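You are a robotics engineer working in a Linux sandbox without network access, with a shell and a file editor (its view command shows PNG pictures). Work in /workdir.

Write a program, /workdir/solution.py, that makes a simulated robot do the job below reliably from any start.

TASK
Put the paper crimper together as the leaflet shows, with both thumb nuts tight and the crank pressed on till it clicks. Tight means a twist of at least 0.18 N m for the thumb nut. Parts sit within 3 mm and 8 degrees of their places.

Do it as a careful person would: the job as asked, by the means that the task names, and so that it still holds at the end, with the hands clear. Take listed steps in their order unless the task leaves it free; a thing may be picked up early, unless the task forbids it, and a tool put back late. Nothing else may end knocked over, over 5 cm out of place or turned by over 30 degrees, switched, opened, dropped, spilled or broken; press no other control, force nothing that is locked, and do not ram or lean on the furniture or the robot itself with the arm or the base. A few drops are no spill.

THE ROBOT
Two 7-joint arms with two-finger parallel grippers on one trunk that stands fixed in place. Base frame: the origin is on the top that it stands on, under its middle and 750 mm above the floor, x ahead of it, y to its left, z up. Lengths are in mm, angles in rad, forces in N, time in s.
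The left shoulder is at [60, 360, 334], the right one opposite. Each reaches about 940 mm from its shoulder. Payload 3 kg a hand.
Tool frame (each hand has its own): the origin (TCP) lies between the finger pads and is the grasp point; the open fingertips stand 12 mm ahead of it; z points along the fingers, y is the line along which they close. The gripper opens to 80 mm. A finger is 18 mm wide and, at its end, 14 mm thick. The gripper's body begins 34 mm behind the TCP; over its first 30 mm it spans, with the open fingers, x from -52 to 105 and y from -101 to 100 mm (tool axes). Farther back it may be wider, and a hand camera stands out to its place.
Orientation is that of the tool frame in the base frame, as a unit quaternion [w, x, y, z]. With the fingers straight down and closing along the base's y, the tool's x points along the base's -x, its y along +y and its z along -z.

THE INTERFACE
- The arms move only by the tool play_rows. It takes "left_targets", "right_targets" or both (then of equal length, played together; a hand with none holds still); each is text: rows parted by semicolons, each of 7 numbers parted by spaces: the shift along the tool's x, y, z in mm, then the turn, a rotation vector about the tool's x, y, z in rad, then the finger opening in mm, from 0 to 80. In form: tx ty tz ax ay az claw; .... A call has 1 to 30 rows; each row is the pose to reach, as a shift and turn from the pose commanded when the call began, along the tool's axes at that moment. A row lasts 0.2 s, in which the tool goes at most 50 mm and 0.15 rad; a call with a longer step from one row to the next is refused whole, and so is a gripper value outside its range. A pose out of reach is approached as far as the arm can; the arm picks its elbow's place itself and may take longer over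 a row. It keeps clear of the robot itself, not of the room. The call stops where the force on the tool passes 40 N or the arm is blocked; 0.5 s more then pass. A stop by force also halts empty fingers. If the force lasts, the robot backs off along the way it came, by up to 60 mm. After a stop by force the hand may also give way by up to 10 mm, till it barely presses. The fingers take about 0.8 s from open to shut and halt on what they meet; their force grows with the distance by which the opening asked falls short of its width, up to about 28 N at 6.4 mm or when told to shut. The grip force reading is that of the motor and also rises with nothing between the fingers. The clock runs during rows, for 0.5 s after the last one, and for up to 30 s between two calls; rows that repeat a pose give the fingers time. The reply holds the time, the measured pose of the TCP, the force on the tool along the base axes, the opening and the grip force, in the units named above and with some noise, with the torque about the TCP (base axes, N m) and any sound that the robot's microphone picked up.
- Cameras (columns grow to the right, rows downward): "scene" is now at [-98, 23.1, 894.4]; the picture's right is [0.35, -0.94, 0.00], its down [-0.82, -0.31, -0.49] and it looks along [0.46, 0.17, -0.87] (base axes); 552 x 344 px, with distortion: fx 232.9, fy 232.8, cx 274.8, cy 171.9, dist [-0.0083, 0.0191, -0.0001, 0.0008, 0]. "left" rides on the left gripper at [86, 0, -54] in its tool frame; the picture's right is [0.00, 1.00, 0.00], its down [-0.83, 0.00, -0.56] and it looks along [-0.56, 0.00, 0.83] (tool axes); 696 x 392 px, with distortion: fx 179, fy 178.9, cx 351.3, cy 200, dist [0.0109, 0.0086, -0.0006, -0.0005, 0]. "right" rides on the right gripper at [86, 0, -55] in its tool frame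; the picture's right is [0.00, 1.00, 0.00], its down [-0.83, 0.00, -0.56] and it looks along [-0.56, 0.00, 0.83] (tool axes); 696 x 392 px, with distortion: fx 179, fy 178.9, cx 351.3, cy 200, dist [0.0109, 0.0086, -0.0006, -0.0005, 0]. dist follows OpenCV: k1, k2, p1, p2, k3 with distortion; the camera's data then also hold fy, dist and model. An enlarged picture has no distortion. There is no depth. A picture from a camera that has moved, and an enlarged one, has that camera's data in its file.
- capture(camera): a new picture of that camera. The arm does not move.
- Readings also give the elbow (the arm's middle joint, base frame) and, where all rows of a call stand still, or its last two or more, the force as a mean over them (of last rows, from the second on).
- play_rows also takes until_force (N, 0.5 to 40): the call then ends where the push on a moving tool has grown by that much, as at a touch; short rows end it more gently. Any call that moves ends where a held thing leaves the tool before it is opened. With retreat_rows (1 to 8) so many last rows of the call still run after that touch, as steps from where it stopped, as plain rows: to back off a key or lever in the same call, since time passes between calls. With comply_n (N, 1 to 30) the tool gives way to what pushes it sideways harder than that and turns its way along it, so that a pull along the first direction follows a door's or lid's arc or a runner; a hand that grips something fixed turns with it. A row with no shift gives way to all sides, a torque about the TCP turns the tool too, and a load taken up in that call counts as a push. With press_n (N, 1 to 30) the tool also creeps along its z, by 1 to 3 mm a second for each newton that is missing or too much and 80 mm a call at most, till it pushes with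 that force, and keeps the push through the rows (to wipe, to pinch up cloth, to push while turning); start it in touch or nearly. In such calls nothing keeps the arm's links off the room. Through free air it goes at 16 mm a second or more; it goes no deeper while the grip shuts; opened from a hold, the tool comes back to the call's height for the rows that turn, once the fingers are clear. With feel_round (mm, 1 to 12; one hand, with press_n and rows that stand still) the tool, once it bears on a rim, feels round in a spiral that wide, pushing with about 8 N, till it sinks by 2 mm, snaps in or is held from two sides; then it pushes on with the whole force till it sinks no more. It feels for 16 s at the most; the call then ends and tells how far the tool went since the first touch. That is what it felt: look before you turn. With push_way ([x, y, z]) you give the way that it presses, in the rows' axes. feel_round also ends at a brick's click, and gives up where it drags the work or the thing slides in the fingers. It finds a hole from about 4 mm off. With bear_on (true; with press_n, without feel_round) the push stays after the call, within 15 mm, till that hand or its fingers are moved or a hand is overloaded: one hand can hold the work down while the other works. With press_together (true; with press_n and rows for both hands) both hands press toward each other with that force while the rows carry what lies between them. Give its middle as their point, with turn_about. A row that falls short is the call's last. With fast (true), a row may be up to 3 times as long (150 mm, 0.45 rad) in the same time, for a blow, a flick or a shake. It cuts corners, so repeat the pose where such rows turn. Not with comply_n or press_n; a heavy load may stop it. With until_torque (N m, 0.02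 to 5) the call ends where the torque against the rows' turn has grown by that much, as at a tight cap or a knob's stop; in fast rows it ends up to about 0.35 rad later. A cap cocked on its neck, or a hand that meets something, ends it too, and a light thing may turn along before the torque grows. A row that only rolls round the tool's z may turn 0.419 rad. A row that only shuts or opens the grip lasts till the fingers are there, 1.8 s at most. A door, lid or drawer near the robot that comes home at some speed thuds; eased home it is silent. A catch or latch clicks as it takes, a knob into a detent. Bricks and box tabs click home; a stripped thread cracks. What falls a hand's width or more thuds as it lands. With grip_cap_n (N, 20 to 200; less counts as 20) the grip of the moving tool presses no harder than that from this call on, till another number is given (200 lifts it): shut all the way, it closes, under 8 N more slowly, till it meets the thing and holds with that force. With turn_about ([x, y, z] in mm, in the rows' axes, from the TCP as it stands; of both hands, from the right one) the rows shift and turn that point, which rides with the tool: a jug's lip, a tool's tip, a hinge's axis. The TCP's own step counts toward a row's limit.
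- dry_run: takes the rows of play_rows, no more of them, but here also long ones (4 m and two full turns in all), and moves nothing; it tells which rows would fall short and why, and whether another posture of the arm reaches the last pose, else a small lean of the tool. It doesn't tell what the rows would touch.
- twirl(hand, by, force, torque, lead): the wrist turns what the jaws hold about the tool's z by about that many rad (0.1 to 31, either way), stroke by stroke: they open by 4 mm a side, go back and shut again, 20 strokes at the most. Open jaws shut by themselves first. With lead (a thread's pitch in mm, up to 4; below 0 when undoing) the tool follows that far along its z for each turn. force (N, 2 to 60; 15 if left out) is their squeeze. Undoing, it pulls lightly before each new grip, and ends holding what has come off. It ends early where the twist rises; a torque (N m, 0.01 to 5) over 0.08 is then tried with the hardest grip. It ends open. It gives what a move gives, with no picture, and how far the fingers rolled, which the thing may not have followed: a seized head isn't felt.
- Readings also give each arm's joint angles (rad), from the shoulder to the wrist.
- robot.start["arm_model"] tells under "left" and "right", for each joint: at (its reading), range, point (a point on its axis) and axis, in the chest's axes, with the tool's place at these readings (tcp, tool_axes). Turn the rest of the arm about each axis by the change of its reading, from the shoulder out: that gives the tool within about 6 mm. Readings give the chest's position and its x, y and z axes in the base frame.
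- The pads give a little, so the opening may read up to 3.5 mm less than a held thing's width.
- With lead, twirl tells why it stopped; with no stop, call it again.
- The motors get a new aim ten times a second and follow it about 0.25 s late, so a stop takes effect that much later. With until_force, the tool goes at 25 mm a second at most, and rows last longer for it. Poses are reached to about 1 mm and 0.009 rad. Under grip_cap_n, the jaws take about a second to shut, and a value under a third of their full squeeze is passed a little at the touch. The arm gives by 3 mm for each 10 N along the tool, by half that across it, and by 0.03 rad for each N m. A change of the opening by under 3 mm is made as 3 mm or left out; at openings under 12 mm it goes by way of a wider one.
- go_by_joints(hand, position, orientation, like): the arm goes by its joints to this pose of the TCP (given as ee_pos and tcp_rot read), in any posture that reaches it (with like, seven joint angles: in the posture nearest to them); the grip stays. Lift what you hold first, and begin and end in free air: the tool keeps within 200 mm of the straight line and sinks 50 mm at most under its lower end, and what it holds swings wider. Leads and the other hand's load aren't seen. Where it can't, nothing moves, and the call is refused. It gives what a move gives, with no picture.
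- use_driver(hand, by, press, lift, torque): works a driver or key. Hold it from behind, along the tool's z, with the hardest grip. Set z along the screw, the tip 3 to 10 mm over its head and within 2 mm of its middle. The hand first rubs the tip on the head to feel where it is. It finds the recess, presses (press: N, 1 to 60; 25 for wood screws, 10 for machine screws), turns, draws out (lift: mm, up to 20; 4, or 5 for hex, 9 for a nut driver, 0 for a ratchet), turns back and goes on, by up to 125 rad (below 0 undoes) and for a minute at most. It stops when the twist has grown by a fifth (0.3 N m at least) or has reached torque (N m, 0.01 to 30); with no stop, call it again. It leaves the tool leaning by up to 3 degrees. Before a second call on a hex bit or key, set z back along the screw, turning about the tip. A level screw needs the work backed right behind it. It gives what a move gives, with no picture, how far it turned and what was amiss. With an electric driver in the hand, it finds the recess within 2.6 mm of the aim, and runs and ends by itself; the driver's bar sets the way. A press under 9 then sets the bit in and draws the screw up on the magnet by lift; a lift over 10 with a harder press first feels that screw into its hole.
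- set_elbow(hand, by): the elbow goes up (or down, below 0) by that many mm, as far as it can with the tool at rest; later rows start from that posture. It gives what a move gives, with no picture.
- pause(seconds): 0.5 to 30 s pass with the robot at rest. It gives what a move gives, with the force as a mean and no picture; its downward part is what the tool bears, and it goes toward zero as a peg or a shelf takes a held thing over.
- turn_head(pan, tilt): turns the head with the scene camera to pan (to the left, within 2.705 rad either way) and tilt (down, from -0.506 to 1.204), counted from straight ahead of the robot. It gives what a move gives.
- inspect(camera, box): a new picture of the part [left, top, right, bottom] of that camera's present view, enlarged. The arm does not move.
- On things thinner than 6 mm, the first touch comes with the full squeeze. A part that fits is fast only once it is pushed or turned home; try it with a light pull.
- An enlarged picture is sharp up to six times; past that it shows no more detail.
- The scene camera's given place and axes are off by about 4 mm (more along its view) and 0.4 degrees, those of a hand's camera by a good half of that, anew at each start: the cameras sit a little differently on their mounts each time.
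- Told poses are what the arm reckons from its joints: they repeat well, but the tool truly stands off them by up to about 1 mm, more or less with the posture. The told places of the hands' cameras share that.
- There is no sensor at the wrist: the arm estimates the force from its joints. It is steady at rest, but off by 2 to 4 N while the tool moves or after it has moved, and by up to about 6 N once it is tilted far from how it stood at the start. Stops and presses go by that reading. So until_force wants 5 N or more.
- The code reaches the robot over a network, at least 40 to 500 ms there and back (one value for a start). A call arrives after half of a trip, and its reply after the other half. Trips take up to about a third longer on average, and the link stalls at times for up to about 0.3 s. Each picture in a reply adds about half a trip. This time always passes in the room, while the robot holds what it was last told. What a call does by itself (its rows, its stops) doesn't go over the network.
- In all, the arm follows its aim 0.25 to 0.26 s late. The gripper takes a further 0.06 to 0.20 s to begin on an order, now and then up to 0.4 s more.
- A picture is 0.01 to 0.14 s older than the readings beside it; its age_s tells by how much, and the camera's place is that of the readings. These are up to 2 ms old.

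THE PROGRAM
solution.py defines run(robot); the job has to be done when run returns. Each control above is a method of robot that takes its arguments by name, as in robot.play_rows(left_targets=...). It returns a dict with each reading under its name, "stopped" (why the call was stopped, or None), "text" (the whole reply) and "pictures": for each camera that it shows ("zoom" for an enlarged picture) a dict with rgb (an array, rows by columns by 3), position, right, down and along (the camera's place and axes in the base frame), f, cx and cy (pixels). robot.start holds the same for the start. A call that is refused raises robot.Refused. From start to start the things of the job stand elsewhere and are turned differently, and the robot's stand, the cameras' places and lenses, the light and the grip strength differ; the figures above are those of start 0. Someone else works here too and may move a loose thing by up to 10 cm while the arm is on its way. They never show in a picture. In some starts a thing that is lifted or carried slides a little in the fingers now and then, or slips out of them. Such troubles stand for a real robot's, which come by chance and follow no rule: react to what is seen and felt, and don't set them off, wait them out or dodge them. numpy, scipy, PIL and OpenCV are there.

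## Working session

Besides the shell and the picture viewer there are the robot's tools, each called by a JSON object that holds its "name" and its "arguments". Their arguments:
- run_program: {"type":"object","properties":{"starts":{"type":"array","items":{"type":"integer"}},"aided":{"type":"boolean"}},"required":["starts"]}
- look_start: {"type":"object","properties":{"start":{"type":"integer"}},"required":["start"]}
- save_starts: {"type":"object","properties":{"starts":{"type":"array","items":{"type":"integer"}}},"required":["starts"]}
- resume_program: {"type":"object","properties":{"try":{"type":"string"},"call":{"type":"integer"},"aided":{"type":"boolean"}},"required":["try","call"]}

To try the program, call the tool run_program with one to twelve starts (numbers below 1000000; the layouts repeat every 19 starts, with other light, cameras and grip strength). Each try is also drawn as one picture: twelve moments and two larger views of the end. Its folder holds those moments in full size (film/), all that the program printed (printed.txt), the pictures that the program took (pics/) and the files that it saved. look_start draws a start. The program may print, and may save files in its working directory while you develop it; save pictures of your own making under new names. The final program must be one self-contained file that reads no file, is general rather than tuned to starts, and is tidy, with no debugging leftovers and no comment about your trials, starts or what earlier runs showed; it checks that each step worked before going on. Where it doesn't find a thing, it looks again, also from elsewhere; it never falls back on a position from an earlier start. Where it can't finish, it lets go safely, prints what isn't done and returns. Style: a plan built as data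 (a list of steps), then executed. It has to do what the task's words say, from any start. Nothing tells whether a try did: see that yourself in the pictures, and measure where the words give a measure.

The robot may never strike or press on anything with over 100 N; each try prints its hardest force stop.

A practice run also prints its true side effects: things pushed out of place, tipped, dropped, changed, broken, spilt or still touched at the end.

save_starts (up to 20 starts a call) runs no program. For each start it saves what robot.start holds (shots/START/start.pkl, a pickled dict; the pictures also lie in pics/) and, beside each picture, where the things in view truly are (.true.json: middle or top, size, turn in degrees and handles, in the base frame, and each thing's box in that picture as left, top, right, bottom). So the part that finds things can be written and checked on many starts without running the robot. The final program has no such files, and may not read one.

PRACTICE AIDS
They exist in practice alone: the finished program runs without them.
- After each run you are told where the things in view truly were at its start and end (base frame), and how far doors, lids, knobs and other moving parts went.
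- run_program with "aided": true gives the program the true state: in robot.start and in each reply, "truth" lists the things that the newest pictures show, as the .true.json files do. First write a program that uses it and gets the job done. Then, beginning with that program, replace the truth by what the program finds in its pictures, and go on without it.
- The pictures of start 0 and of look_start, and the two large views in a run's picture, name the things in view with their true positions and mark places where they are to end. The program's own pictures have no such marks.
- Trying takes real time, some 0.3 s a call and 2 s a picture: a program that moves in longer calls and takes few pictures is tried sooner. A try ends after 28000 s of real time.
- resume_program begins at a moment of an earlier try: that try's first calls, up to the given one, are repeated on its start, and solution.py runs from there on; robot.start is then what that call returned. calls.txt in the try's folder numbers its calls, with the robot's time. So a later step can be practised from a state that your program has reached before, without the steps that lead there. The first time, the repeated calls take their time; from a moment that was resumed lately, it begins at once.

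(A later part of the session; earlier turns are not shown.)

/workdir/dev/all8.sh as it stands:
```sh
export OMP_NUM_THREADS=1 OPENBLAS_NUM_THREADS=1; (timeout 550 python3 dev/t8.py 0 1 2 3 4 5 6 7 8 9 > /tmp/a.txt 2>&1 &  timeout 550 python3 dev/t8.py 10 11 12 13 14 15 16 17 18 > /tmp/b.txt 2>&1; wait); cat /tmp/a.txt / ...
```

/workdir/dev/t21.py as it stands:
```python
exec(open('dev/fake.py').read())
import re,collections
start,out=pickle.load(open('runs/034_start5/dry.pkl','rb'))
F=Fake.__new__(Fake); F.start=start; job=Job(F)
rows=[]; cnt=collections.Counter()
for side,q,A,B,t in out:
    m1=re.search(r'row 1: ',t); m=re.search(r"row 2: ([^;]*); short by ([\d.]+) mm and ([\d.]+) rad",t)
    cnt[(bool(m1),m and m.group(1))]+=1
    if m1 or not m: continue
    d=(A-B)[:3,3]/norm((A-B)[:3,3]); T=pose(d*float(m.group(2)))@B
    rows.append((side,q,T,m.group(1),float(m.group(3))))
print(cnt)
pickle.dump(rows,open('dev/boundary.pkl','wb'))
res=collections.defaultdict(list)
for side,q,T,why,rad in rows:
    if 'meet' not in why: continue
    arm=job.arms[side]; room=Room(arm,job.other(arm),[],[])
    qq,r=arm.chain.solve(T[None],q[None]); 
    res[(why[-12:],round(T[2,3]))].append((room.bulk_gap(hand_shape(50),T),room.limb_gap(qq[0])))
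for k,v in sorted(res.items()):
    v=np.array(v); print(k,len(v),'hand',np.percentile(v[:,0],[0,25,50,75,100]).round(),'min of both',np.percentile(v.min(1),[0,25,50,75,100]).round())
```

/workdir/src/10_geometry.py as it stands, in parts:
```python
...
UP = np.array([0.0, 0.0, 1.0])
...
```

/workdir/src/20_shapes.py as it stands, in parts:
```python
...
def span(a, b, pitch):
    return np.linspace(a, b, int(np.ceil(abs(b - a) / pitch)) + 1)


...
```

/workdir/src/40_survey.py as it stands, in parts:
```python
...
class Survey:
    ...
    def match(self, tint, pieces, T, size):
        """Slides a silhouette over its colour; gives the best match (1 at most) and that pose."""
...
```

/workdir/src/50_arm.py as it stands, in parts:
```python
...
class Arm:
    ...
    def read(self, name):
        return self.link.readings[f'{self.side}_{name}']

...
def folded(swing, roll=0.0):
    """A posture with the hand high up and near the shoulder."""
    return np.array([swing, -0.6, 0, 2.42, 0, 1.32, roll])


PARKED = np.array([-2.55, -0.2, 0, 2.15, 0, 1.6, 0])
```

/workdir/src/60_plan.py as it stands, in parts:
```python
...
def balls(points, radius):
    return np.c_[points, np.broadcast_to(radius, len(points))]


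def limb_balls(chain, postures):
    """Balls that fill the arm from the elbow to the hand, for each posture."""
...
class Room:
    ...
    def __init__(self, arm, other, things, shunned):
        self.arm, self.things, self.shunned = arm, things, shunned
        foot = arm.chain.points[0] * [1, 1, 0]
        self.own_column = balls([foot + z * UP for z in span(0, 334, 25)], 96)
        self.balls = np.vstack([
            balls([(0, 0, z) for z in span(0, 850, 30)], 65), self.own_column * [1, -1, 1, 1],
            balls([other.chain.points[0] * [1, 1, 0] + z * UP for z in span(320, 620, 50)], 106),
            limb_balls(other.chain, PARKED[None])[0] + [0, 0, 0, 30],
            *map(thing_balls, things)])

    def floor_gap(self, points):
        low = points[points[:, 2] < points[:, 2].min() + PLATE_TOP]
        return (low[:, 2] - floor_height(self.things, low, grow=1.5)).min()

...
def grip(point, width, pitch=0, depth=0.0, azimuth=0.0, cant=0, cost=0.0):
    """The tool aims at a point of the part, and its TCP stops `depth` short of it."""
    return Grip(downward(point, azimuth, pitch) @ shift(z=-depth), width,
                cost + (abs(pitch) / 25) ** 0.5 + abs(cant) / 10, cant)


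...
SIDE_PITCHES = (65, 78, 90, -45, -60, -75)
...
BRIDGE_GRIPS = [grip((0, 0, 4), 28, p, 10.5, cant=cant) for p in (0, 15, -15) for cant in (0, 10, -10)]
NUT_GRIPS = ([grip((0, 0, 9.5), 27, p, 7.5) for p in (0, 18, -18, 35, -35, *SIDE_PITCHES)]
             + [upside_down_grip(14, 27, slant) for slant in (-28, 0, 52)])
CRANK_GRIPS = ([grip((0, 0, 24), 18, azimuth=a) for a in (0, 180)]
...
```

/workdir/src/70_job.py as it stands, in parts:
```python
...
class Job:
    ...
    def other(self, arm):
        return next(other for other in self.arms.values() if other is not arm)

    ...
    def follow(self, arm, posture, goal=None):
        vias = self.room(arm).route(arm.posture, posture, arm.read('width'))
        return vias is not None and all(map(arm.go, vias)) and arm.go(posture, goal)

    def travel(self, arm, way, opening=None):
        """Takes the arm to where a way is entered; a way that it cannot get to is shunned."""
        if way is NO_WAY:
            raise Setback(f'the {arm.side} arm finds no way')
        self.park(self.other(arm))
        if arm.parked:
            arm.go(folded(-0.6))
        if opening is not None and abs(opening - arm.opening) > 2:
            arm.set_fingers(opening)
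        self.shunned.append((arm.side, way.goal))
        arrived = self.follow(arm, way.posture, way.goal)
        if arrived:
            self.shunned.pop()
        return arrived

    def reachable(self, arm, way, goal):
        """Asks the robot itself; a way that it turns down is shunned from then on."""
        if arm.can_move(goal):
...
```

```bash
cd /workdir && python3 - <<'E'
p='src/60_plan.py'; s=open(p).read()
old=s[s.index("        foot = arm.chain.points[0] * [1, 1, 0]"):s.index("    def floor_gap(")]
s=s.replace(old,'''        foot = other.chain.points[0] * [1, 1, 0]
        heights = span(0, 620, 25)
        column = balls(foot + np.outer(heights, UP), np.interp(heights, (150, 300), (102, 118)))
        self.own_column = column[heights < 334] * [1, -1, 1, 1]
        self.balls = np.vstack([balls(np.outer(span(0, 850, 30), UP), 65), column,
                                limb_balls(other.chain, PARKED[None])[0] + [0, 0, 0, 30],
                                *map(thing_balls, things)])

''')
s=s.replace("""NUT_GRIPS = ([grip((0, 0, 9.5), 27, p, 7.5) for p in (0, 18, -18, 35, -35, *SIDE_PITCHES)]""",
"""NUT_GRIPS = ([grip((0, 0, 9.5), 27, p, 7.5)
              for p in (0, 18, -18, 28, -28, 40, -35, 52, *SIDE_PITCHES, 105, 120, -90, -105)]""")
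open(p,'w').write(s)
p='src/70_job.py'; s=open(p).read()
s=s.replace("""        if arrived:
            self.shunned.pop()
        return arrived
""","""        if arrived:
            self.shunned.pop()
        else:
            self.follow(arm, folded(0))
        return arrived
""")
open(p,'w').write(s)
E
python3 dev/t21.py | tail -8; sh dev/all8.sh 2>&1 | cut -c1-250 | tail -25
```

```text
('he other arm', 30) 26 hand [-2.  1. 11. 20. 20.] min of both [-82. -40. -33.  -9.   4.]
('he other arm', 110) 71 hand [-59. -37. -12.   8.  20.] min of both [-79. -53. -37. -18.   8.]
('he other arm', 170) 166 hand [-79. -49. -35. -16.  20.] min of both [-83. -52. -40. -29.  14.]
('he other arm', 240) 159 hand [-63. -43. -23.  -0.  20.] min of both [-89. -43. -35. -22.  20.]
("robot's body", 30) 136 hand [-28.  -7.  -2.   2.  20.] min of both [-111.  -28.   -7.   -2.    6.]
("robot's body", 110) 95 hand [-39. -17.  -8.  -5.  20.] min of both [-94. -25. -13.  -7.   1.]
("robot's body", 170) 2 hand [20. 20. 20. 20. 20.] min of both [-71. -71. -71. -71. -71.]
("robot's body", 240) 6 hand [-27. -20.   0.  15.  20.] min of both [-45. -43. -37. -37. -35.]
0|idl NONE|dri r p-18|sle r|thu r k0.9|cra l FLAT51 13s
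1|sle l|thu l|cra l FLAT51 14s
2|sle r|sle l p78 s1.3 d14|thu l|cra l FLAT51 11s
3|sle l|bri r k0.9|thu r|cra r FLAT29 knob ->[200. -22.](1s) r p-60 knob 11s
4|sle r|thu l|cra l FLAT26 ->[170.  67.](4s) r p-45 knob k0.9 17s
5|idl r k1.1|sle l|thu l p-28 k2.1|cra l p65 s1.9 d10 9s
6|idl r p-18|sle r|sle r|thu r k1.6|cra l p78 knob 11s
7|sle l|thu r|cra l p-60 knob 8s
8|idl r p-27|sle l|thu r|thu l p-18|cra l p-60 knob k0.9 10s
9|idl r p-18|sle r|sle l p78 d14|bri r c10|thu r p18|cra l FLAT51 17s
10|idl r k1.1|dri r p-18|sle r|thu r p28|cra l FLAT51 14s
11|sle r|sle l p78 d14|thu r k1.8 LOOK1.7|cra l FLAT51 19s
12|idl r k1.0|sle l|thu r|thu l p-28|cra l p-45 knob 9s
13|idl r p-18|sle l FLAT39 k1.6 ->[ 230. -201.](16s) l p78 d29|thu l|cra l p-45 knob 31s
14|sle r|sle r p-45 k1.4 d2|thu r k0.9|cra l p-45 knob 12s
15|idl r p-18|sle l p-45 d14|thu r|cra l p-75 knob d4 18s
16|idl r p-18|dri r p-18|sle r|sle r k0.8|thu l k1.8|thu l p-18|cra l p78 knob k0.8 12s
17|idl r p-33|sle l p25|thu r p18|thu l p-18|cra l p78 knob 15s
18|sle r|sle l p78 d5|thu l|cra l p78 knob 12s
```

```bash
cd /workdir && cat > dev/t23.py <<'E'
# statistics of all LOCATE lines: support against error
import re,glob,numpy as np,collections,sys
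R=collections.defaultdict(list)
for f in sorted(sum([glob.glob('runs/%s_*/trace.txt'%r) for r in sys.argv[1:]],[])):
    for l in open(f):
        m=re.match(r' LOCATE (o\d+_(\w+)) (True|False) .* lean ([\d.]+) .* sup ([\d.]+) mid \[(.*?)\] TRUE \[(.*?)\] yaw \S+ tilt (\S+)\s+(onbase)?',l)
        if not m: continue
        mid=np.array(m.group(6).split(),float); tr=np.array(m.group(7).split(','),float)
        R[m.group(2)+('*' if m.group(9) else '')].append((m.group(3)=='True',float(m.group(5)),*(mid-tr),float(m.group(4)),float(m.group(8)),f.split('/')[1],m.group(1)))
for k,v in sorted(R.items()):
    ok=np.array([r[1:7] for r in v if r[0]])
    print('%-14s n %3d fail %d sup'%(k,len(v),len(v)-len(ok)),np.percentile(ok[:,0],[0,5,25,50,100]).round(2),'dz',np.percentile(ok[:,3],[5,50,95]).round(1),'dxy95 %.1f'%np.percentile(np.hypot(ok[:,1],ok[:,2]),95))
for k,v in sorted(R.items()):
    for r in v:
        if r[0] and k[-1]!='*' and k!='base' and (r[1]<0.56 or abs(r[5]-r[6])>4): print(r[7],r[8],'sup',r[1],'err',np.round(r[2:5],1),'lean',r[5],r[6])
E
python3 dev/t23.py 031 032
```

```text
base           n 394 fail 0 sup [0.5  0.59 0.65 0.7  0.85] dz [-0.5 -0.2  0. ] dxy95 2.1
bridge         n  42 fail 0 sup [0.48 0.51 0.61 0.64 0.75] dz [-1.7 -0.4  0.7] dxy95 2.1
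bridge*        n  17 fail 0 sup [0.54 0.6  0.64 0.67 0.73] dz [-0.   0.2  0.9] dxy95 1.9
crank          n  46 fail 0 sup [0.58 0.6  0.64 0.68 0.81] dz [-1.4 -0.7  0.4] dxy95 2.2
crank*         n  70 fail 0 sup [0.47 0.5  0.55 0.59 0.66] dz [-1.3 -0.8 -0.2] dxy95 1.7
drive_roller   n  28 fail 6 sup [0.63 0.7  0.78 0.82 0.92] dz [-1.2 -0.9  0.4] dxy95 1.5
drive_roller*  n  18 fail 0 sup [0.69 0.72 0.79 0.83 0.87] dz [-1.1 -0.8 -0.3] dxy95 1.4
idler_roller   n  22 fail 0 sup [0.62 0.64 0.75 0.83 0.95] dz [-1.4 -0.1  1.3] dxy95 3.2
idler_roller*  n  19 fail 0 sup [0.67 0.72 0.78 0.8  0.85] dz [-0.4 -0.1  0.5] dxy95 1.9
sleeve         n  58 fail 2 sup [0.4  0.41 0.47 0.71 0.9 ] dz [-10.4  -1.    0.5] dxy95 10.2
sleeve*        n  34 fail 0 sup [0.62 0.66 0.71 0.75 0.9 ] dz [-1.8 -1.  -0.4] dxy95 1.7
thumb_nut      n  57 fail 5 sup [0.42 0.58 0.69 0.73 0.85] dz [-2.1 -1.2  0.2] dxy95 1.9
thumb_nut*     n  99 fail 0 sup [0.58 0.6  0.64 0.69 0.81] dz [-1.2 -0.3  0.4] dxy95 1.5
031_start13 o010_bridge sup 0.5 err [ 1.7 -0.8  0.2] lean 0.0 0.0
031_start9 o025_bridge sup 0.51 err [-0.4  1.  -1.7] lean 0.0 0.0
032_start22 o027_bridge sup 0.48 err [ 0.2  1.  -1.9] lean 3.0 0.0
032_start29 o027_bridge sup 0.55 err [-1.3  0.4 -0.2] lean 0.0 0.0
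032_start37 o026_bridge sup 0.53 err [-0.5  1.1 -0.3] lean 0.0 0.0
031_start13 o021_sleeve sup 0.55 err [-0.2 -0.4 -1. ] lean 87.6 90.0
031_start9 o020_sleeve sup 0.64 err [-0.4 -0.2 -0.5] lean 94.2 90.0
032_start33 o015_sleeve sup 0.48 err [ 1.   1.3 -6. ] lean 5.4 0.0
032_start33 o020_sleeve sup 0.53 err [ 0.4  0.  -0.7] lean 93.9 90.0
032_start34 o016_sleeve sup 0.44 err [-0.8 -1.1 -7.3] lean 7.3 0.0
032_start34 o018_sleeve sup 0.4 err [ -6.9   1.7 -10. ] lean 0.0 0.0
032_start34 o019_sleeve sup 0.43 err [ -7.8  -6.3 -10.6] lean 9.2 0.0
032_start34 o020_sleeve sup 0.42 err [-8.1 -5.7 -9.7] lean 12.5 0.0
032_start34 o023_sleeve sup 0.42 err [-6.7  1.6 -9.6] lean 0.0 0.0
032_start34 o024_sleeve sup 0.43 err [ -7.9  -6.4 -10.3] lean 9.4 0.0
032_start34 o025_sleeve sup 0.44 err [ -8.7  -5.7 -10.2] lean 11.9 0.0
032_start34 o026_sleeve sup 0.43 err [ -8.3  -5.7 -10.1] lean 12.2 0.0
032_start34 o028_sleeve sup 0.41 err [-6.6  1.6 -9.8] lean 0.0 0.0
032_start34 o029_sleeve sup 0.41 err [-5.7  1.2 -9.2] lean 0.0 0.0
032_start34 o032_sleeve sup 0.41 err [-6.5  1.5 -9.3] lean 0.0 0.0
032_start34 o033_sleeve sup 0.43 err [ -8.1  -6.5 -10.7] lean 9.5 0.0
032_start34 o034_sleeve sup 0.43 err [ -8.3  -5.8 -10. ] lean 11.9 0.0
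032_start34 o035_sleeve sup 0.44 err [ -9.   -5.8 -10.7] lean 12.1 0.0
032_start37 o016_sleeve sup 0.56 err [-1.2  1.7  2.4] lean 102.4 90.0
032_start37 o021_sleeve sup 0.6 err [-0.2 -1.4  2.2] lean 99.0 90.0
032_start19 o051_thumb_nut sup 0.43 err [ 0.2  0.9 -2.3] lean 91.3 121.0
032_start19 o054_thumb_nut sup 0.42 err [ 0.2  0.5 -2.3] lean 91.2 121.0
```

```bash
cd /workdir && wc -l src/*.py && cat dev/build.sh && cat src/10_geometry.py src/20_shapes.py
```

```text
   65 src/10_geometry.py
  231 src/20_shapes.py
  133 src/30_vision.py
  231 src/40_survey.py
  227 src/50_arm.py
  347 src/60_plan.py
  629 src/70_job.py
 1863 total
#!/bin/sh
# build.sh final | build.sh [resume-state] [stop-after-step]
cd /workdir
cat src/*.py > solution.py
[ "$1" = final ] && exit 0
cat dev/trace.py >> solution.py
[ -n "$1" ] && [ "$1" != - ] && sed -i "s#^RESUME = None#RESUME = '/workdir/$1'#" solution.py
[ -n "$2" ] && sed -i "s#^STOP_AFTER = None#STOP_AFTER = $2#" solution.py
python3 -m py_compile solution.py && wc -l solution.py
"""Puts the paper crimper together with a two-armed robot.

The scene camera finds the parts by colour and outline; the hands' cameras then measure them
and the base from close by. Every grasp is chosen by reach and clearance, every insertion is
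guarded by force, and every step is checked. PLAN, at the end, lists the steps.
"""
from collections import namedtuple
from functools import lru_cache
from itertools import product

import cv2
import numpy as np
from numpy.linalg import inv, norm
from scipy.spatial.distance import cdist
from scipy.spatial.transform import Rotation

UP = np.array([0.0, 0.0, 1.0])


# ---------------------------------------------------------------- poses (4 x 4, mm)

def pose(position=(0, 0, 0), rotation=np.eye(3)):
    T = np.eye(4)
    T[:3, :3], T[:3, 3] = rotation, position
    return T


def shift(x=0.0, y=0.0, z=0.0):
    return pose((x, y, z))


def turn(axis, degrees):
    return pose(rotation=Rotation.from_euler(axis, degrees, degrees=True).as_matrix())


def twist(v):
    return pose(v[:3], Rotation.from_rotvec(v[3:]).as_matrix())


def untwist(T):
    return np.r_[T[:3, 3], Rotation.from_matrix(T[:3, :3]).as_rotvec()]


def carry(T, points):
    return np.asarray(points, float) @ T[:3, :3].T + T[:3, 3]


def heading(T):
    """Direction of the x axis seen from above, in degrees."""
    return np.degrees(np.arctan2(T[1, 0], T[0, 0]))


def lean(T):
    """Angle of the z axis from the vertical, in degrees."""
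    return np.degrees(np.arccos(np.clip(T[2, 2], -1, 1)))


def wrap(angle, period=360.0):
    return (angle + period / 2) % period - period / 2


def downward(position, yaw, pitch=0.0):
    """Tool pose with the fingers down; a positive pitch raises the hand's camera."""
    return pose(position) @ turn('z', yaw) @ turn('y', 180 + pitch)


# ---------------------------------------------------------------- shapes of the things

def ring(x, y, z, radius, count=32):
    """Outline samples: rows of a point and the tangent there."""
    a = np.arange(count) * 2 * np.pi / count
    c, s, o = np.cos(a), np.sin(a), np.zeros(count)
    return np.c_[x + radius * c, y + radius * s, z + o, -s, c, o]


def line(a, b, count, spare=0.08):
    a, b = np.array(a, float), np.array(b, float)
    along = np.linspace(spare, 1 - spare, count)[:, None]
    return np.c_[a + along * (b - a), np.tile((b - a) / norm(b - a), (count, 1))]


def polygon(corners, z, count, spare=0.08):
    return np.vstack([line([*a, z], [*b, z], count, spare)
                      for a, b in zip(corners, np.roll(corners, -1, 0))])


def rectangle(x0, x1, y0, y1, z, count):
    return polygon(np.array([[x0, y0], [x1, y0], [x1, y1], [x0, y1]]), z, count)


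def span(a, b, pitch):
    return np.linspace(a, b, int(np.ceil(abs(b - a) / pitch)) + 1)


def hulls(rods=(), boxes=()):
    """Points that span each of the convex pieces."""
    pieces = [np.vstack([ring(x, y, z, radius, 16)[:, :3] for z in ends])
              for x, y, radius, *ends in rods]
    return pieces + [np.array(list(product(box[:2], box[2:4], box[4:]))) for box in boxes]


class Shape:
    """A rigid thing: its visible edges, and its bulk as upright rods and boxes.

    A rod is (x, y, radius, foot, top), a box (x0, x1, y0, y1, z0, z1).
    The sides of the rods in `smooth` show as straight edges.
    """

    def __init__(self, edges, rods=(), boxes=(), smooth=()):
        self.edges = np.vstack(edges)
        self.rods, self.boxes, self.smooth = list(rods), list(boxes), list(smooth)
        self.hulls = hulls(self.rods, self.boxes)
        skin = [self.edges[:, :3]]
        for x, y, radius, foot, top in self.rods:
            skin += [ring(x, y, z, radius, int(radius * 1.5) + 4)[:, :3] for z in span(foot, top, 7)]
        for x0, x1, y0, y1, z0, z1 in self.boxes:
            count = int(max(x1 - x0, y1 - y0) / 6) + 2
            skin += [rectangle(x0, x1, y0, y1, z, count)[:, :3] for z in (z0, z1)]
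            skin.append([(x, y, z1) for x in span(x0, x1, 13) for y in span(y0, y1, 13)])
        self.skin = np.vstack(skin)
        self.middle = (self.skin.min(0) + self.skin.max(0)) / 2
        self.radius = norm(self.skin - self.middle, axis=1).max()

    def outline(self, eye):
        rows = [self.edges]
        for x, y, radius, foot, top in self.smooth:
            bearing = np.arctan2(eye[1] - y, eye[0] - x)
            half = np.arccos(min(radius / np.hypot(eye[0] - x, eye[1] - y), 1))
            for a in (bearing - half, bearing + half):
                at = x + radius * np.cos(a), y + radius * np.sin(a)
                rows.append(line([*at, foot], [*at, top], min(int((top - foot) / 2) + 2, 14)))
        return np.vstack(rows)

    def hides(self, eye, points, grow):
        """Which points lie behind the bulk, grown by so many mm, seen from the eye."""
        ray = points - eye
        ray[np.abs(ray) < 1e-9] = 1e-9
        hidden = np.zeros(len(points), bool)
        for x, y, radius, foot, top in self.rods:
            off = eye[:2] - (x, y)
            a, b = (ray[:, :2] ** 2).sum(1), ray[:, :2] @ off
            root = np.sqrt(np.maximum(b * b - a * (off @ off - (radius + grow) ** 2), 0))
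            ends = (np.array([[foot - grow], [top + grow]]) - eye[2]) / ray[:, 2]
            enter = np.maximum((-b - root) / a, ends.min(0))
            leave = np.minimum((-b + root) / a, ends.max(0))
            hidden |= (enter < leave) & (enter < 1) & (leave > 0)
        for box in self.boxes:
            low = (np.array(box[0::2]) - grow - eye) / ray
            high = (np.array(box[1::2]) + grow - eye) / ray
            enter, leave = np.minimum(low, high).max(1), np.maximum(low, high).min(1)
            hidden |= (enter < leave) & (enter < 1) & (leave > 0)
        return hidden


TEETH = 14
TOOTH = 360 / TEETH
PLATE_TOP, PIN_TOP, POST_TOP = 15.5, 35.0, 75.0
PIN_X, POST_X = 21.3, 65.0


def base_shape(straight_edges=True):
    """The x axis points from the white pin to the pink one."""
    edges, rods = [], []
    for side in (-1, 1):
        edges += [ring(side * PIN_X, 0, PLATE_TOP + 0.05, 16.75, 40),
                  ring(side * PIN_X, 0, PLATE_TOP + 0.6, 8, 20),
                  ring(side * PIN_X, 0, PIN_TOP, 3, 20), ring(side * POST_X, 0, POST_TOP, 3, 32)]
        rods += [(side * PIN_X, 0, 4, PLATE_TOP + 1, PIN_TOP - 1),
                 (side * POST_X, 0, 4, PLATE_TOP + 1, POST_TOP - 1)]
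    if straight_edges:
        edges += [rectangle(-82.1, 82.1, -42.2, 42.2, PLATE_TOP - 0.1, 16),
                  rectangle(-82.4, 82.4, -42.4, 42.4, 0.6, 16)]
    plate = (-82.1, 82.1, -42.2, 42.2, 0.6, PLATE_TOP - 0.1)
    return Shape(edges, rods, [plate], rods if straight_edges else ())


def roller_shape(height):
    """A tooth points along x."""
    corners = np.array([(r * np.cos(a + w / r), r * np.sin(a + w / r))
                        for a in np.radians(TOOTH * np.arange(TEETH))
                        for r, w in ((17.4, -2.7), (24, -1.05), (24, 1.05), (17.4, 2.7))])
    shaft = (0, 0, 4, 37, height - 1)
    edges = [polygon(corners, 36, 2, 0.3), polygon(corners, 0, 2, 0.3), ring(0, 0, height, 2.8, 16)]
    return Shape(edges, [(0, 0, 22.5, 0.5, 35), (0, 0, 17.4, 0, 36), shaft], smooth=[shaft])


def sleeve_shape():
    body = (0, 0, 9.15, 0.5, 38.5)
    edges = [ring(0, 0, 0.5, 9.15), ring(0, 0, 38.5, 9.15), ring(0, 0, 0.3, 4.5, 20),
             ring(0, 0, 38.7, 4.5, 20)]
    return Shape(edges, [body], smooth=[body])


def bridge_shape():
    edges = [rectangle(-77.8, 77.8, -13.9, 13.9, z, 14) for z in (0.1, 7.9)]
    edges += [ring(x, 0, z, 4.7, 20) for x in (-POST_X, -PIN_X, PIN_X, POST_X) for z in (0.1, 7.9)]
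    return Shape(edges, boxes=[(-77.8, 77.8, -13.9, 13.9, 0.1, 7.9)])


def nut_shape():
    wheel, boss = (0, 0, 14.3, 5.2, 13.9), (0, 0, 8, 0.2, 5.2)
    edges = [ring(0, 0, 13.9, 14.3, 48), ring(0, 0, 5.2, 14.3, 48), ring(0, 0, 0.2, 8, 24),
             ring(0, 0, 13.9, 4.4, 20), ring(0, 0, 0.2, 4.4, 20)]
    return Shape(edges, [wheel, boss], smooth=[wheel])


def crank_shape():
    """The hub stands on the origin, the arm runs along x to the knob."""
    hub, knob = (0, 0, 9, 0.5, 25.3), (35.2, 0, 8, 32, 46)
    edges = [ring(0, 0, 0.3, 8.8), ring(0, 0, 14, 9), ring(0, 0, 25.7, 8.6),
             ring(35.2, 0, 47.6, 7.1)]
    for z in (18.7, 25.2):
        edges += [line([10, y, z], [41.5, y, z], 10) for y in (-5.3, 5.3)]
        edges.append(line([41.9, -5, z], [41.9, 5, z], 3))
    return Shape(edges, [hub, knob, (35.2, 0, 5, 25.5, 32), (35.2, 0, 7.1, 46, 47.6)],
                 [(0, 41.9, -5.3, 5.3, 18.7, 25.2)], [hub, knob])


def board_shape(pegs, blocks):
    edges = [rectangle(-90, 90, -100, 100, 5.8, 24)]
    edges += [ring(x, y, top, radius, 12) for x, y, radius, _, top in pegs]
    edges += [rectangle(*block[:4], block[5], 2) for block in blocks]
    return Shape(edges, pegs, [(-90, 90, -100, 100, 0, 5.8)] + blocks, pegs)


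def leaflet_shape():
    """The sheet, with y running up from the middle of its foot."""
    return Shape([rectangle(-210, 210, 0, 297, 0, 60)], boxes=[(-210, 210, 0, 297, -4, 0)])


PAD_BACK, PAD_TIP, PAD_HALF = -5.0, 13.5, 9.0


@lru_cache(maxsize=None)
def finger_shape(opening):
    """The fingers and the gripper's body in the tool frame; the edges are those of the pads."""
    edges, boxes = [], [(-22, 22, -101, 101, -100, -34)]
    for side in (-1, 1):
        inner, outer = side * (opening / 2 + 1.5), side * (opening / 2 + 9.75)
        edges += [line([x, inner, z], [x, outer, z], 8, 0.15)
                  for x, z in ((8.85, PAD_BACK), (-8.85, PAD_BACK), (8.7, PAD_BACK + 15.5))]
        edges.append(line([8.85, outer, PAD_BACK], [8.7, outer, PAD_BACK + 15.5], 12))
        for near, far, z0, z1 in ((0, 14, PAD_BACK, PAD_TIP), (8, 21, -16, PAD_BACK),
                                  (14, 28, -34, -14)):
            ys = sorted(side * (opening / 2 + y) for y in (near, far))
            boxes.append((-8.7, 8.7, *ys, z0, z1))
    return Shape(edges, boxes=boxes)


@lru_cache(maxsize=None)
def hand_shape(opening):
    """The fingers and the body, with the plug on one side of it and the camera on the other."""
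    fingers = finger_shape(opening)
    return Shape([fingers.edges], boxes=fingers.boxes + [(-52, -20, -20, 20, -100, -48),
                                                         (20, 106, -35, 35, -100, -42)])


BASE_CIRCLES = base_shape(straight_edges=False)
TIP = Shape([ring(0, 0, 0, 2.9)], [(0, 0, 4, -10, -1)], smooth=[(0, 0, 4, -10, -1)])
SHAPES = {
    'base': base_shape(),
    'idler roller': roller_shape(48.2),
    'drive roller': roller_shape(63.2),
    'sleeve': sleeve_shape(),
    'bridge': bridge_shape(),
    'thumb nut': nut_shape(),
    'crank': crank_shape(),
    'leaflet': leaflet_shape(),
    'roller board': board_shape(
        [(x, -50.5, 3.4, 6, 21) for x in (-48, 48)],
        [(x - 4, x + 4, y, y + 7, 6, 22) for x in (-40, 40) for y in (23, 60)]),
    'fittings board': board_shape(
        [(-50, -70, 3.2, 6, 22), (35, -70, 3.2, 6, 22), (-50, -3, 2.9, 6, 15),
         (35, -3, 2.9, 6, 15), (-35, 65, 3, 6, 18)], [(-5, 3, 59, 71, 6, 24)]),
}


class Assembly:
    """The shape of the base with the parts on it. Loose and toothed parts only hide the others."""

    def __init__(self, parts):
        base = SHAPES['base']
        self.middle, self.radius, self.skin = base.middle, base.radius, base.skin
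        self.members = [(base, np.eye(4))] + [(part.shape, part.seat) for part in parts]
        self.showing = self.members[:1] + [
            (part.shape, part.seat) for part in parts
            if part.placed and part.kind in ('sleeve', 'bridge', 'thumb nut')]

    def outline(self, eye):
        outlines = [(shape.outline(carry(inv(T), eye)), T) for shape, T in self.showing]
        return np.vstack([np.c_[carry(T, rows[:, :3]), rows[:, 3:] @ T[:3, :3].T]
                          for rows, T in outlines])

    def hides(self, eye, points, grow):
        return np.any([shape.hides(carry(inv(T), eye), carry(inv(T), points), grow)
                       for shape, T in self.members], 0)
```

```bash
cd /workdir && cat src/30_vision.py
```

```text
# ---------------------------------------------------------------- fitting shapes to pictures

def camera_pose(picture):
    """The camera's x runs to the right, its y down and its z along the view."""
    axes = np.c_[picture['right'], picture['down'], picture['along']]
    return pose(picture['position'], Rotation.from_matrix(axes).as_matrix())


class View:
    """An undistorted picture, the pose of its camera, and what screens things from it."""

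    def __init__(self, picture, offset=(0, 0, 0), mount_error=np.eye(4)):
        self.told = pose(offset) @ camera_pose(picture)
        self.pose = self.told @ mount_error
        self.f, self.centre = picture['f'], np.array([picture['cx'], picture['cy']])
        self.rgb = picture['rgb']
        self.size = np.array(self.rgb.shape[1::-1])
        lab = cv2.cvtColor(self.rgb.astype(np.float32) / 255, cv2.COLOR_RGB2Lab)
        self.lab = cv2.GaussianBlur(lab, (0, 0), 0.9) * np.float32([1, 1.3, 1.3])
        self.screens = []

    def project(self, points):
        d = (points - self.pose[:3, 3]) @ self.pose[:3, :3]
        return self.f * d[..., :2] / np.maximum(d[..., 2:], 1) + self.centre

    def holds(self, pixels):
        return ((pixels > 3) & (pixels < self.size - 4)).all(-1)

    def seen(self, shape, T, around=()):
        """The outline points of a shape that show in the picture, their pixels and normals."""
        eye = self.pose[:3, 3]
        own = carry(inv(T), eye)
        rows = shape.outline(own)
        rows = rows[~shape.hides(own, rows[:, :3], -0.15)]
        points = carry(T, rows[:, :3])
        pixels = self.project(points)
        shown = self.holds(pixels)
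        for other, place in [*around, *self.screens]:
            back = inv(place)
            shown &= ~other.hides(carry(back, eye), carry(back, points), 0.6)
        along = self.project(points + 0.05 * rows[:, 3:] @ T[:3, :3].T) - pixels
        normals = along[:, ::-1] * [-1, 1] / np.maximum(norm(along, axis=1), 1e-9)[:, None]
        return points[shown], pixels[shown], normals[shown]

    def nearest_edges(self, pixels, normals, reach):
        """Signed distance in pixels along each normal to the likeliest edge, and its contrast."""
        steps = np.arange(-np.ceil(reach) - 2, np.ceil(reach) + 3)
        rungs = pixels[:, None] + steps[:, None] * normals[:, None]
        aside = normals[:, None, ::-1] * [1, -1]
        profile = sum(sample(self.lab, rungs + k * aside) for k in (-1.2, 0, 1.2)) / 3
        slope = norm(profile[:, 2:] - profile[:, :-2], axis=2) / 2
        before, at, after = slope[:, :-2], slope[:, 1:-1], slope[:, 2:]
        merit = (at >= before) * (at >= after) * np.sqrt(at) * np.exp(-(steps[2:-2] / reach) ** 2)
        best = np.arange(len(pixels)), merit.argmax(1)
        a, b, c = before[best], at[best], after[best]
        found = merit[best] > 0
        fine = found * 0.5 * (a - c) / np.minimum(a - 2 * b + c, -1e-6)
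        return steps[2:-2][best[1]] + fine, b * found

    def misfit(self, shape, T, around, reach):
        """For each outline point: its place, its pull in mm, the pull's direction and weight."""
        points, pixels, normals = self.seen(shape, T, around)
        if not len(points):
            return points, np.zeros(0), points, np.zeros(0)
        scale = self.f / ((points - self.pose[:3, 3]) @ self.pose[:3, 2])
        reach = max(reach, 1.5 / scale.mean())
        off, contrast = self.nearest_edges(pixels, normals, min(reach * scale.mean(), 60))
        ways = np.c_[normals, -(normals * (pixels - self.centre)).sum(1) / self.f]
        pull = off / scale
        weight = np.clip((contrast - 0.6) / 1.6, 0, 1) / (1 + (2.5 * pull / reach) ** 2)
        return points, pull, ways @ self.pose[:3, :3].T, weight


def sample(image, pixels):
    pixels = pixels.astype(np.float32)
    return cv2.remap(image, pixels[..., 0], pixels[..., 1], cv2.INTER_LINEAR,
                     borderMode=cv2.BORDER_REPLICATE)


def lever(points, ways, frame):
    """How far each point moves along its way for a small twist of the frame."""
    R = frame[:3, :3]
    return np.c_[ways @ R, np.cross(points - frame[:3, 3], ways) @ R]


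def fit(views, shape, T, slack, around=(), reach=3.0, axes=np.eye(3)):
    """Pulls the shape's outline onto the edges in the views.

    `slack` tells how far T may be off: along the axes in mm, then about them in degrees.
    """
    stiffness = (0.6 / (np.array(slack) * [1, 1, 1, *np.radians([1, 1, 1])])) ** 2
    frame = pose(carry(T, shape.middle), axes)
    start, moved = inv(frame) @ T, np.zeros(6)
    for reach in np.geomspace(reach, 0.5, 8):
        A, b = np.diag(stiffness), -stiffness * moved
        for view in views:
            points, pull, ways, weight = view.misfit(shape, T, around, reach)
            J = lever(points, ways, frame @ pose(moved[:3]))
            A, b = A + J.T @ (J * weight[:, None]), b + J.T @ (weight * pull)
        step = np.linalg.solve(A, b)
        moved = untwist(pose(moved[:3] + step[:3], (twist(step) @ twist(moved))[:3, :3]))
        T = frame @ twist(moved) @ start
    return T


def support(views, shape, T, around=()):
    """The share of the shape's outline that lies on edges in the views."""
    reach = 1.5 if isinstance(shape, Assembly) else 0.9
    weights = [view.misfit(shape, T, around, reach)[3] for view in views]
    return sum(w.sum() for w in weights) / max(sum(len(w) for w in weights), 25)


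def fit_mount(base_views, base, pad_view, pads):
    """How a hand's camera truly sits, from views of the base and of the hand's own pads.

    At first the base is taken to lie on the table; the pads, once in reach, tell its height.
    """
    error, base = np.eye(4), shift(z=-base[2, 3] - 0.7) @ base
    for reach in np.geomspace(5, 0.5, 16):
        coarse = reach > 1.8
        stiffness = np.r_[1e-3, 1e-3, 1e4 if coarse else 0.3, 2e3, 2e3, 1e-3, [0.1] * 3, [2e4] * 3]
        A, b = np.diag(stiffness), np.zeros(12)
        b[6:] = -stiffness[6:] * untwist(error)
        subjects = [(view, SHAPES['base'] if coarse else BASE_CIRCLES, base, 1) for view in base_views]
        for view, shape, T, loose in subjects + [(pad_view, *pads, 0)] * (not coarse):
            view.pose = view.told @ error
            points, pull, ways, weight = view.misfit(shape, T, (), reach)
            J = np.c_[loose * lever(points, ways, base), -lever(points, ways, view.pose)]
            A, b = A + J.T @ (J * weight[:, None]), b + J.T @ (weight * pull)
        step = np.linalg.solve(A, b)
        base, error = base @ twist(step[:6]), error @ twist(step[6:])
    return error, base
```

```bash
cd /workdir && cat src/40_survey.py
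```

```text
# ---------------------------------------------------------------- finding things on the table

class Thing:
    """`rivals` are other ways in which it may lie, as changes to its pose.

    A part on the base has its pose there in `seat`, and is `placed` once seen to be right.
    """

    def __init__(self, kind, place, shape=None):
        self.kind, self.shape, self.pose = kind, shape or SHAPES[kind], place
        self.rivals, self.seat, self.placed = [], None, False

    def __iter__(self):
        return iter((self.shape, self.pose))

    @property
    def middle(self):
        return carry(self.pose, self.shape.middle)

    @property
    def skin(self):
        return carry(self.pose, self.shape.skin)

    def neighbours(self, things, gap=50):
        return [other for other in things if other is not self and other.kind != 'leaflet'
                and norm(other.middle - self.middle) < other.shape.radius + self.shape.radius + gap]


def attitudes(tilt, azimuths=(0,), spins=(0,)):
    return [turn('z', a) @ turn('y', tilt) @ turn('z', s) for a in azimuths for s in spins]


def roller_looks(tint, coloured_from, tilt_on_shaft):
    standing = attitudes(0, np.arange(3) * TOOTH / 3) + attitudes(12, range(0, 360, 60), (0, 13))
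    fallen = (attitudes(90, range(0, 360, 20), [TOOTH / 2])
              + attitudes(tilt_on_shaft, range(0, 360, 30), [TOOTH / 2]))
    return [(tint, hulls([(0, 0, 22, coloured_from, 36)]), standing),
            (tint, hulls([(0, 0, 21, 0, 36)]), fallen)]


BOARD_LOOKS = [('wood', hulls(boxes=[(-90, 90, -100, 100, 0, 6)]), attitudes(0, range(0, 360, 4)))]

# Colours as log(red / green) and log(blue / green), counted from the table top's.
TINTS = {'table': (0, 0), 'wood': (0.22, -0.18), 'teal': (-0.37, 0.2), 'white': (-0.05, 0.13),
         'pink': (0.42, 0.22), 'brass': (0.19, -0.7)}

# For each kind, in the order of the search: its colour, the coloured pieces, the ways it may rest.
LOOKS = {
    'base': [('teal', SHAPES['base'].hulls[-1:], attitudes(0, range(0, 180, 6)))],
    'leaflet': [('print', hulls(boxes=[(-210, 210, 0, 50, 0, 0)]),
                 [turn('z', a) @ turn('x', 63) for a in range(-120, -59, 3)])],
    'fittings board': BOARD_LOOKS,
    'roller board': BOARD_LOOKS,
    'bridge': [('teal', SHAPES['bridge'].hulls, attitudes(0, range(0, 180, 6)))],
    'drive roller': roller_looks('pink', 0, 127),
    'idler roller': roller_looks('white', 33, 149),
    'crank': [('pink', SHAPES['crank'].hulls[::4],
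               attitudes(90, range(0, 360, 10), (-90, 90)) + attitudes(0, range(0, 360, 20)))],
    'thumb nut': [('brass', SHAPES['thumb nut'].hulls,
                   attitudes(0) + attitudes(35, range(0, 360, 45)) + attitudes(180)
                   + attitudes(90, range(0, 360, 45)))],
    'sleeve': [('white', hulls([(0, 0, 9, 38, 39)]), attitudes(0)),
               ('white', hulls([(0, 0, 7.5, 0, 39)]), attitudes(90, range(0, 180, 12)))],
}


INVENTORY = [*LOOKS, 'thumb nut', 'sleeve']

# Flat things that others may lie on: half their length and width, and their height.
SLABS = {'base': (82.5, 42.5, PLATE_TOP), 'roller board': (90, 100, 6), 'fittings board': (90, 100, 6)}
CRADLE_TOP = 18
WORK_AREA = (60, 540, -440, 500)
MAST_SHADOW = 110


def floor_height(things, points, grow=0.0):
    """The height of the table top, or of a slab on it, under the points."""
    height = np.zeros(np.shape(points)[:-1])
    for thing in things:
        if thing.kind in SLABS:
            *halves, top = SLABS[thing.kind]
            over = np.abs(carry(inv(thing.pose), points)[..., :2]) < np.add(halves, grow)
            height = np.maximum(height, top * over.all(-1))
    return height


class Survey:
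    """Pictures taken from one place, laid flat on the table at 1 mm a pixel and sorted by colour."""

    def __init__(self, views):
        self.views, self.eye = views, views[0].pose[:3, 3]
        x0, x1, y0, y1 = WORK_AREA
        self.corner = np.array([x0, y0])
        ground = np.dstack(np.meshgrid(np.arange(x0, x1), np.arange(y0, y1), [0.0]))
        rgb, central = np.zeros(ground.shape, np.float32), np.full(ground.shape[:2], 0.495)
        for view in views:
            pixels = view.project(ground)
            outward = np.abs(pixels / view.size - 0.5).max(-1)
            better = outward < central
            rgb[better], central[better] = sample(view.rgb, pixels)[better], outward[better]
        shown = (central < 0.495) & (norm(ground, axis=2) > MAST_SHADOW)
        level = np.log(cv2.GaussianBlur(rgb, (0, 0), 0.8) + 8)
        tint = level[..., ::2] - level[..., 1:2]
        tint -= np.median(tint[shown][::7], 0)
        nearest = np.argmin([((tint - np.float32(t)) ** 2).sum(-1) for t in TINTS.values()], 0)
        self.fields = {name: np.float32(shown * (2 * (nearest == k) - 1))
                       for k, name in enumerate(TINTS)}
        self.fields['print'] = np.max([self.fields[name] for name in ('white', 'teal', 'pink')], 0)

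    def flatten(self, points):
        drop = self.eye[2] / np.maximum(self.eye[2] - points[..., 2:], 1)
        return (self.eye + (points - self.eye) * drop)[..., :2] - self.corner

    def share(self, tint, points):
        return sample(self.fields[tint], self.flatten(points)[None]).mean()

    def cover(self, thing):
        """Takes a known thing out of the search; what lies on a slab stays in it."""
        for piece in thing.shape.hulls:
            outline = cv2.convexHull(np.int32(self.flatten(carry(thing.pose, piece)).round()))
            for tint in [LOOKS[thing.kind][0][0]] if thing.kind in SLABS else self.fields:
                cv2.fillConvexPoly(self.fields[tint], outline, 0)
                cv2.polylines(self.fields[tint], [outline], True, 0, 3)

    def seeds(self, tint, size):
        """Places on the table behind the densest patches of a colour."""
        shrunk = cv2.resize(np.maximum(self.fields[tint], 0), None, fx=0.25, fy=0.25,
                            interpolation=cv2.INTER_AREA)
        near, wide = (cv2.GaussianBlur(shrunk, (0, 0), size / k) for k in (14, 6))
        density = near - wide
        peaks = np.argwhere((density > 0.08) & (density == cv2.dilate(density, np.ones((5, 5)))))
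        peaks = sorted(peaks, key=lambda peak: -density[tuple(peak)])
        return [np.r_[4 * peak[::-1] + 1.5 + self.corner, 0] for peak in peaks[:10]]

    def match(self, tint, pieces, T, size):
        """Slides a silhouette over its colour; gives the best match (1 at most) and that pose."""
        outlines = [self.flatten(carry(T, piece)) for piece in pieces]
        grain, roam = max(1, round(size / 55)), 12 + np.ptp(pieces[0], axis=0).max() / 2
        low = np.vstack(outlines).min(0) - 5 * grain
        extent = np.int32((np.vstack(outlines).max(0) - low) / grain + 6)
        inside = np.zeros(extent[::-1], np.uint8)
        for outline in outlines:
            corners = np.int32((outline - low) / grain * 16)
            cv2.fillConvexPoly(inside, cv2.convexHull(corners), 1, shift=4)
        rim = cv2.dilate(inside, np.ones((7, 7))) - inside
        steps = int(roam / grain)
        window = cv2.warpAffine(self.fields[tint], np.c_[np.eye(2) * grain, low - steps * grain],
                                tuple(extent + 2 * steps), flags=cv2.WARP_INVERSE_MAP)
        stencil = np.float32(inside / inside.sum() - rim / rim.sum()) / 2
        _, score, _, at = cv2.minMaxLoc(cv2.matchTemplate(window, stencil, cv2.TM_CCORR))
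        nearer = 1 - carry(T, pieces[0]).mean(0)[2] / self.eye[2]
        return score, shift(*(np.array(at) - steps) * grain * nearer) @ T

    def guesses(self, kind, things):
        """Lists of matches and poses, one list for each patch of the thing's colour."""
        shape = SHAPES[kind]
        for tint, pieces, rests in LOOKS[kind]:
            points = np.vstack(pieces)
            size = np.sqrt(np.prod(np.sort(np.ptp(points, axis=0))[1:]))
            for seed in self.seeds(tint, size):
                floor, matches = floor_height(things, seed), []
                if kind == 'bridge' and floor:
                    floor = CRADLE_TOP
                for R in rests:
                    T = shift(z=floor - carry(R, shape.skin)[:, 2].min()) @ R
                    middle = carry(T, points.mean(0))
                    behind = seed + (self.eye - seed) * middle[2] / self.eye[2]
                    matches.append(self.match(tint, pieces, pose(behind - middle) @ T, size))
                yield sorted(matches, key=lambda match: -match[0])

    def find(self, kind, things, like=None):
        """The likeliest thing of a kind that is not among the known ones, or None.

        One that is `like` a thing seen before has that one's shape and points roughly its way.
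        """
        best, found = 0, None
        for matches in sorted(self.guesses(kind, things), key=lambda m: -m[0][0])[:3]:
            for score, T in matches[:10]:
                if score < max(0.3, matches[0][0] - 0.12):
                    break
                if like and T[:, 0] @ like.pose[:, 0] < 0:
                    T = T @ turn('z', 180)
                thing = Thing(kind, T, like and like.shape)
                around = thing.neighbours(things)
                if kind in SLABS or kind == 'leaflet':
                    views, slack, reach = self.views, [4, 4, 0.1, 0.1, 0.1, 4], 6
                else:
                    views = [min(self.views, key=lambda view: np.abs(
                        view.project(thing.middle) / view.size - 0.5).max())]
                    slack, reach = [4, 4, 0.5, 5, 5, 6], 4
                thing.pose = fit(views, thing.shape, T, slack, around, reach)
                edges = support(views, *thing, around)
                if score + edges > (0.9 if like else 1) and score + 2 * edges > best:
                    thing.rivals = [inv(thing.pose) @ rival for _, rival in matches[:18]]
                    best, found = score + 2 * edges, thing
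        return found

    def pinker_end(self, base):
        """+1 where the base's x axis points to the pink pin, else -1."""
        shares = [self.share('pink', carry(base, ring(x, 0, PLATE_TOP, 12)[:, :3]))
                  for x in (-PIN_X, PIN_X)]
        return 1 if shares[1] > shares[0] else -1


def upright(T):
    return pose(T[:3, 3]) @ turn('z', heading(T))


def locate(views, thing, things):
    """Measures a thing's pose in close views from two sides; tells whether it is there."""
    shape, around = thing.shape, thing.neighbours(things)
    lift, tilt, rivals = (0.1, 0.03, []) if thing.kind in SLABS else (2, 6, thing.rivals)
    starts = [thing.pose] + [thing.pose @ rival for rival in rivals]
    aside = [pose(step) @ T for step in ring(0, 0, 0, 9, 8)[:, :3] for T in starts[:4]]
    fits = []
    for batch in (starts, aside):
        poses = [fit(views, shape, T, [6, 6, lift, tilt, tilt, 10], around, 5) for T in batch]
        fits += [(support(views, shape, T, around), T) for T in poses]
        share, T = max(fits, key=lambda entry: entry[0])
        if share > 0.55:
            break
    if share < 0.42:
        return False
    if lean(T) < 2:
        T = fit(views, shape, upright(T), [2, 2, lift, 0.01, 0.01, 5], around, 1)
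    elif thing.kind in ('sleeve', 'thumb nut'):
        T = T @ turn('z', np.degrees(np.arctan2(T[2, 1], T[2, 0])))
    thing.pose, thing.rivals = T, []
    return True
```

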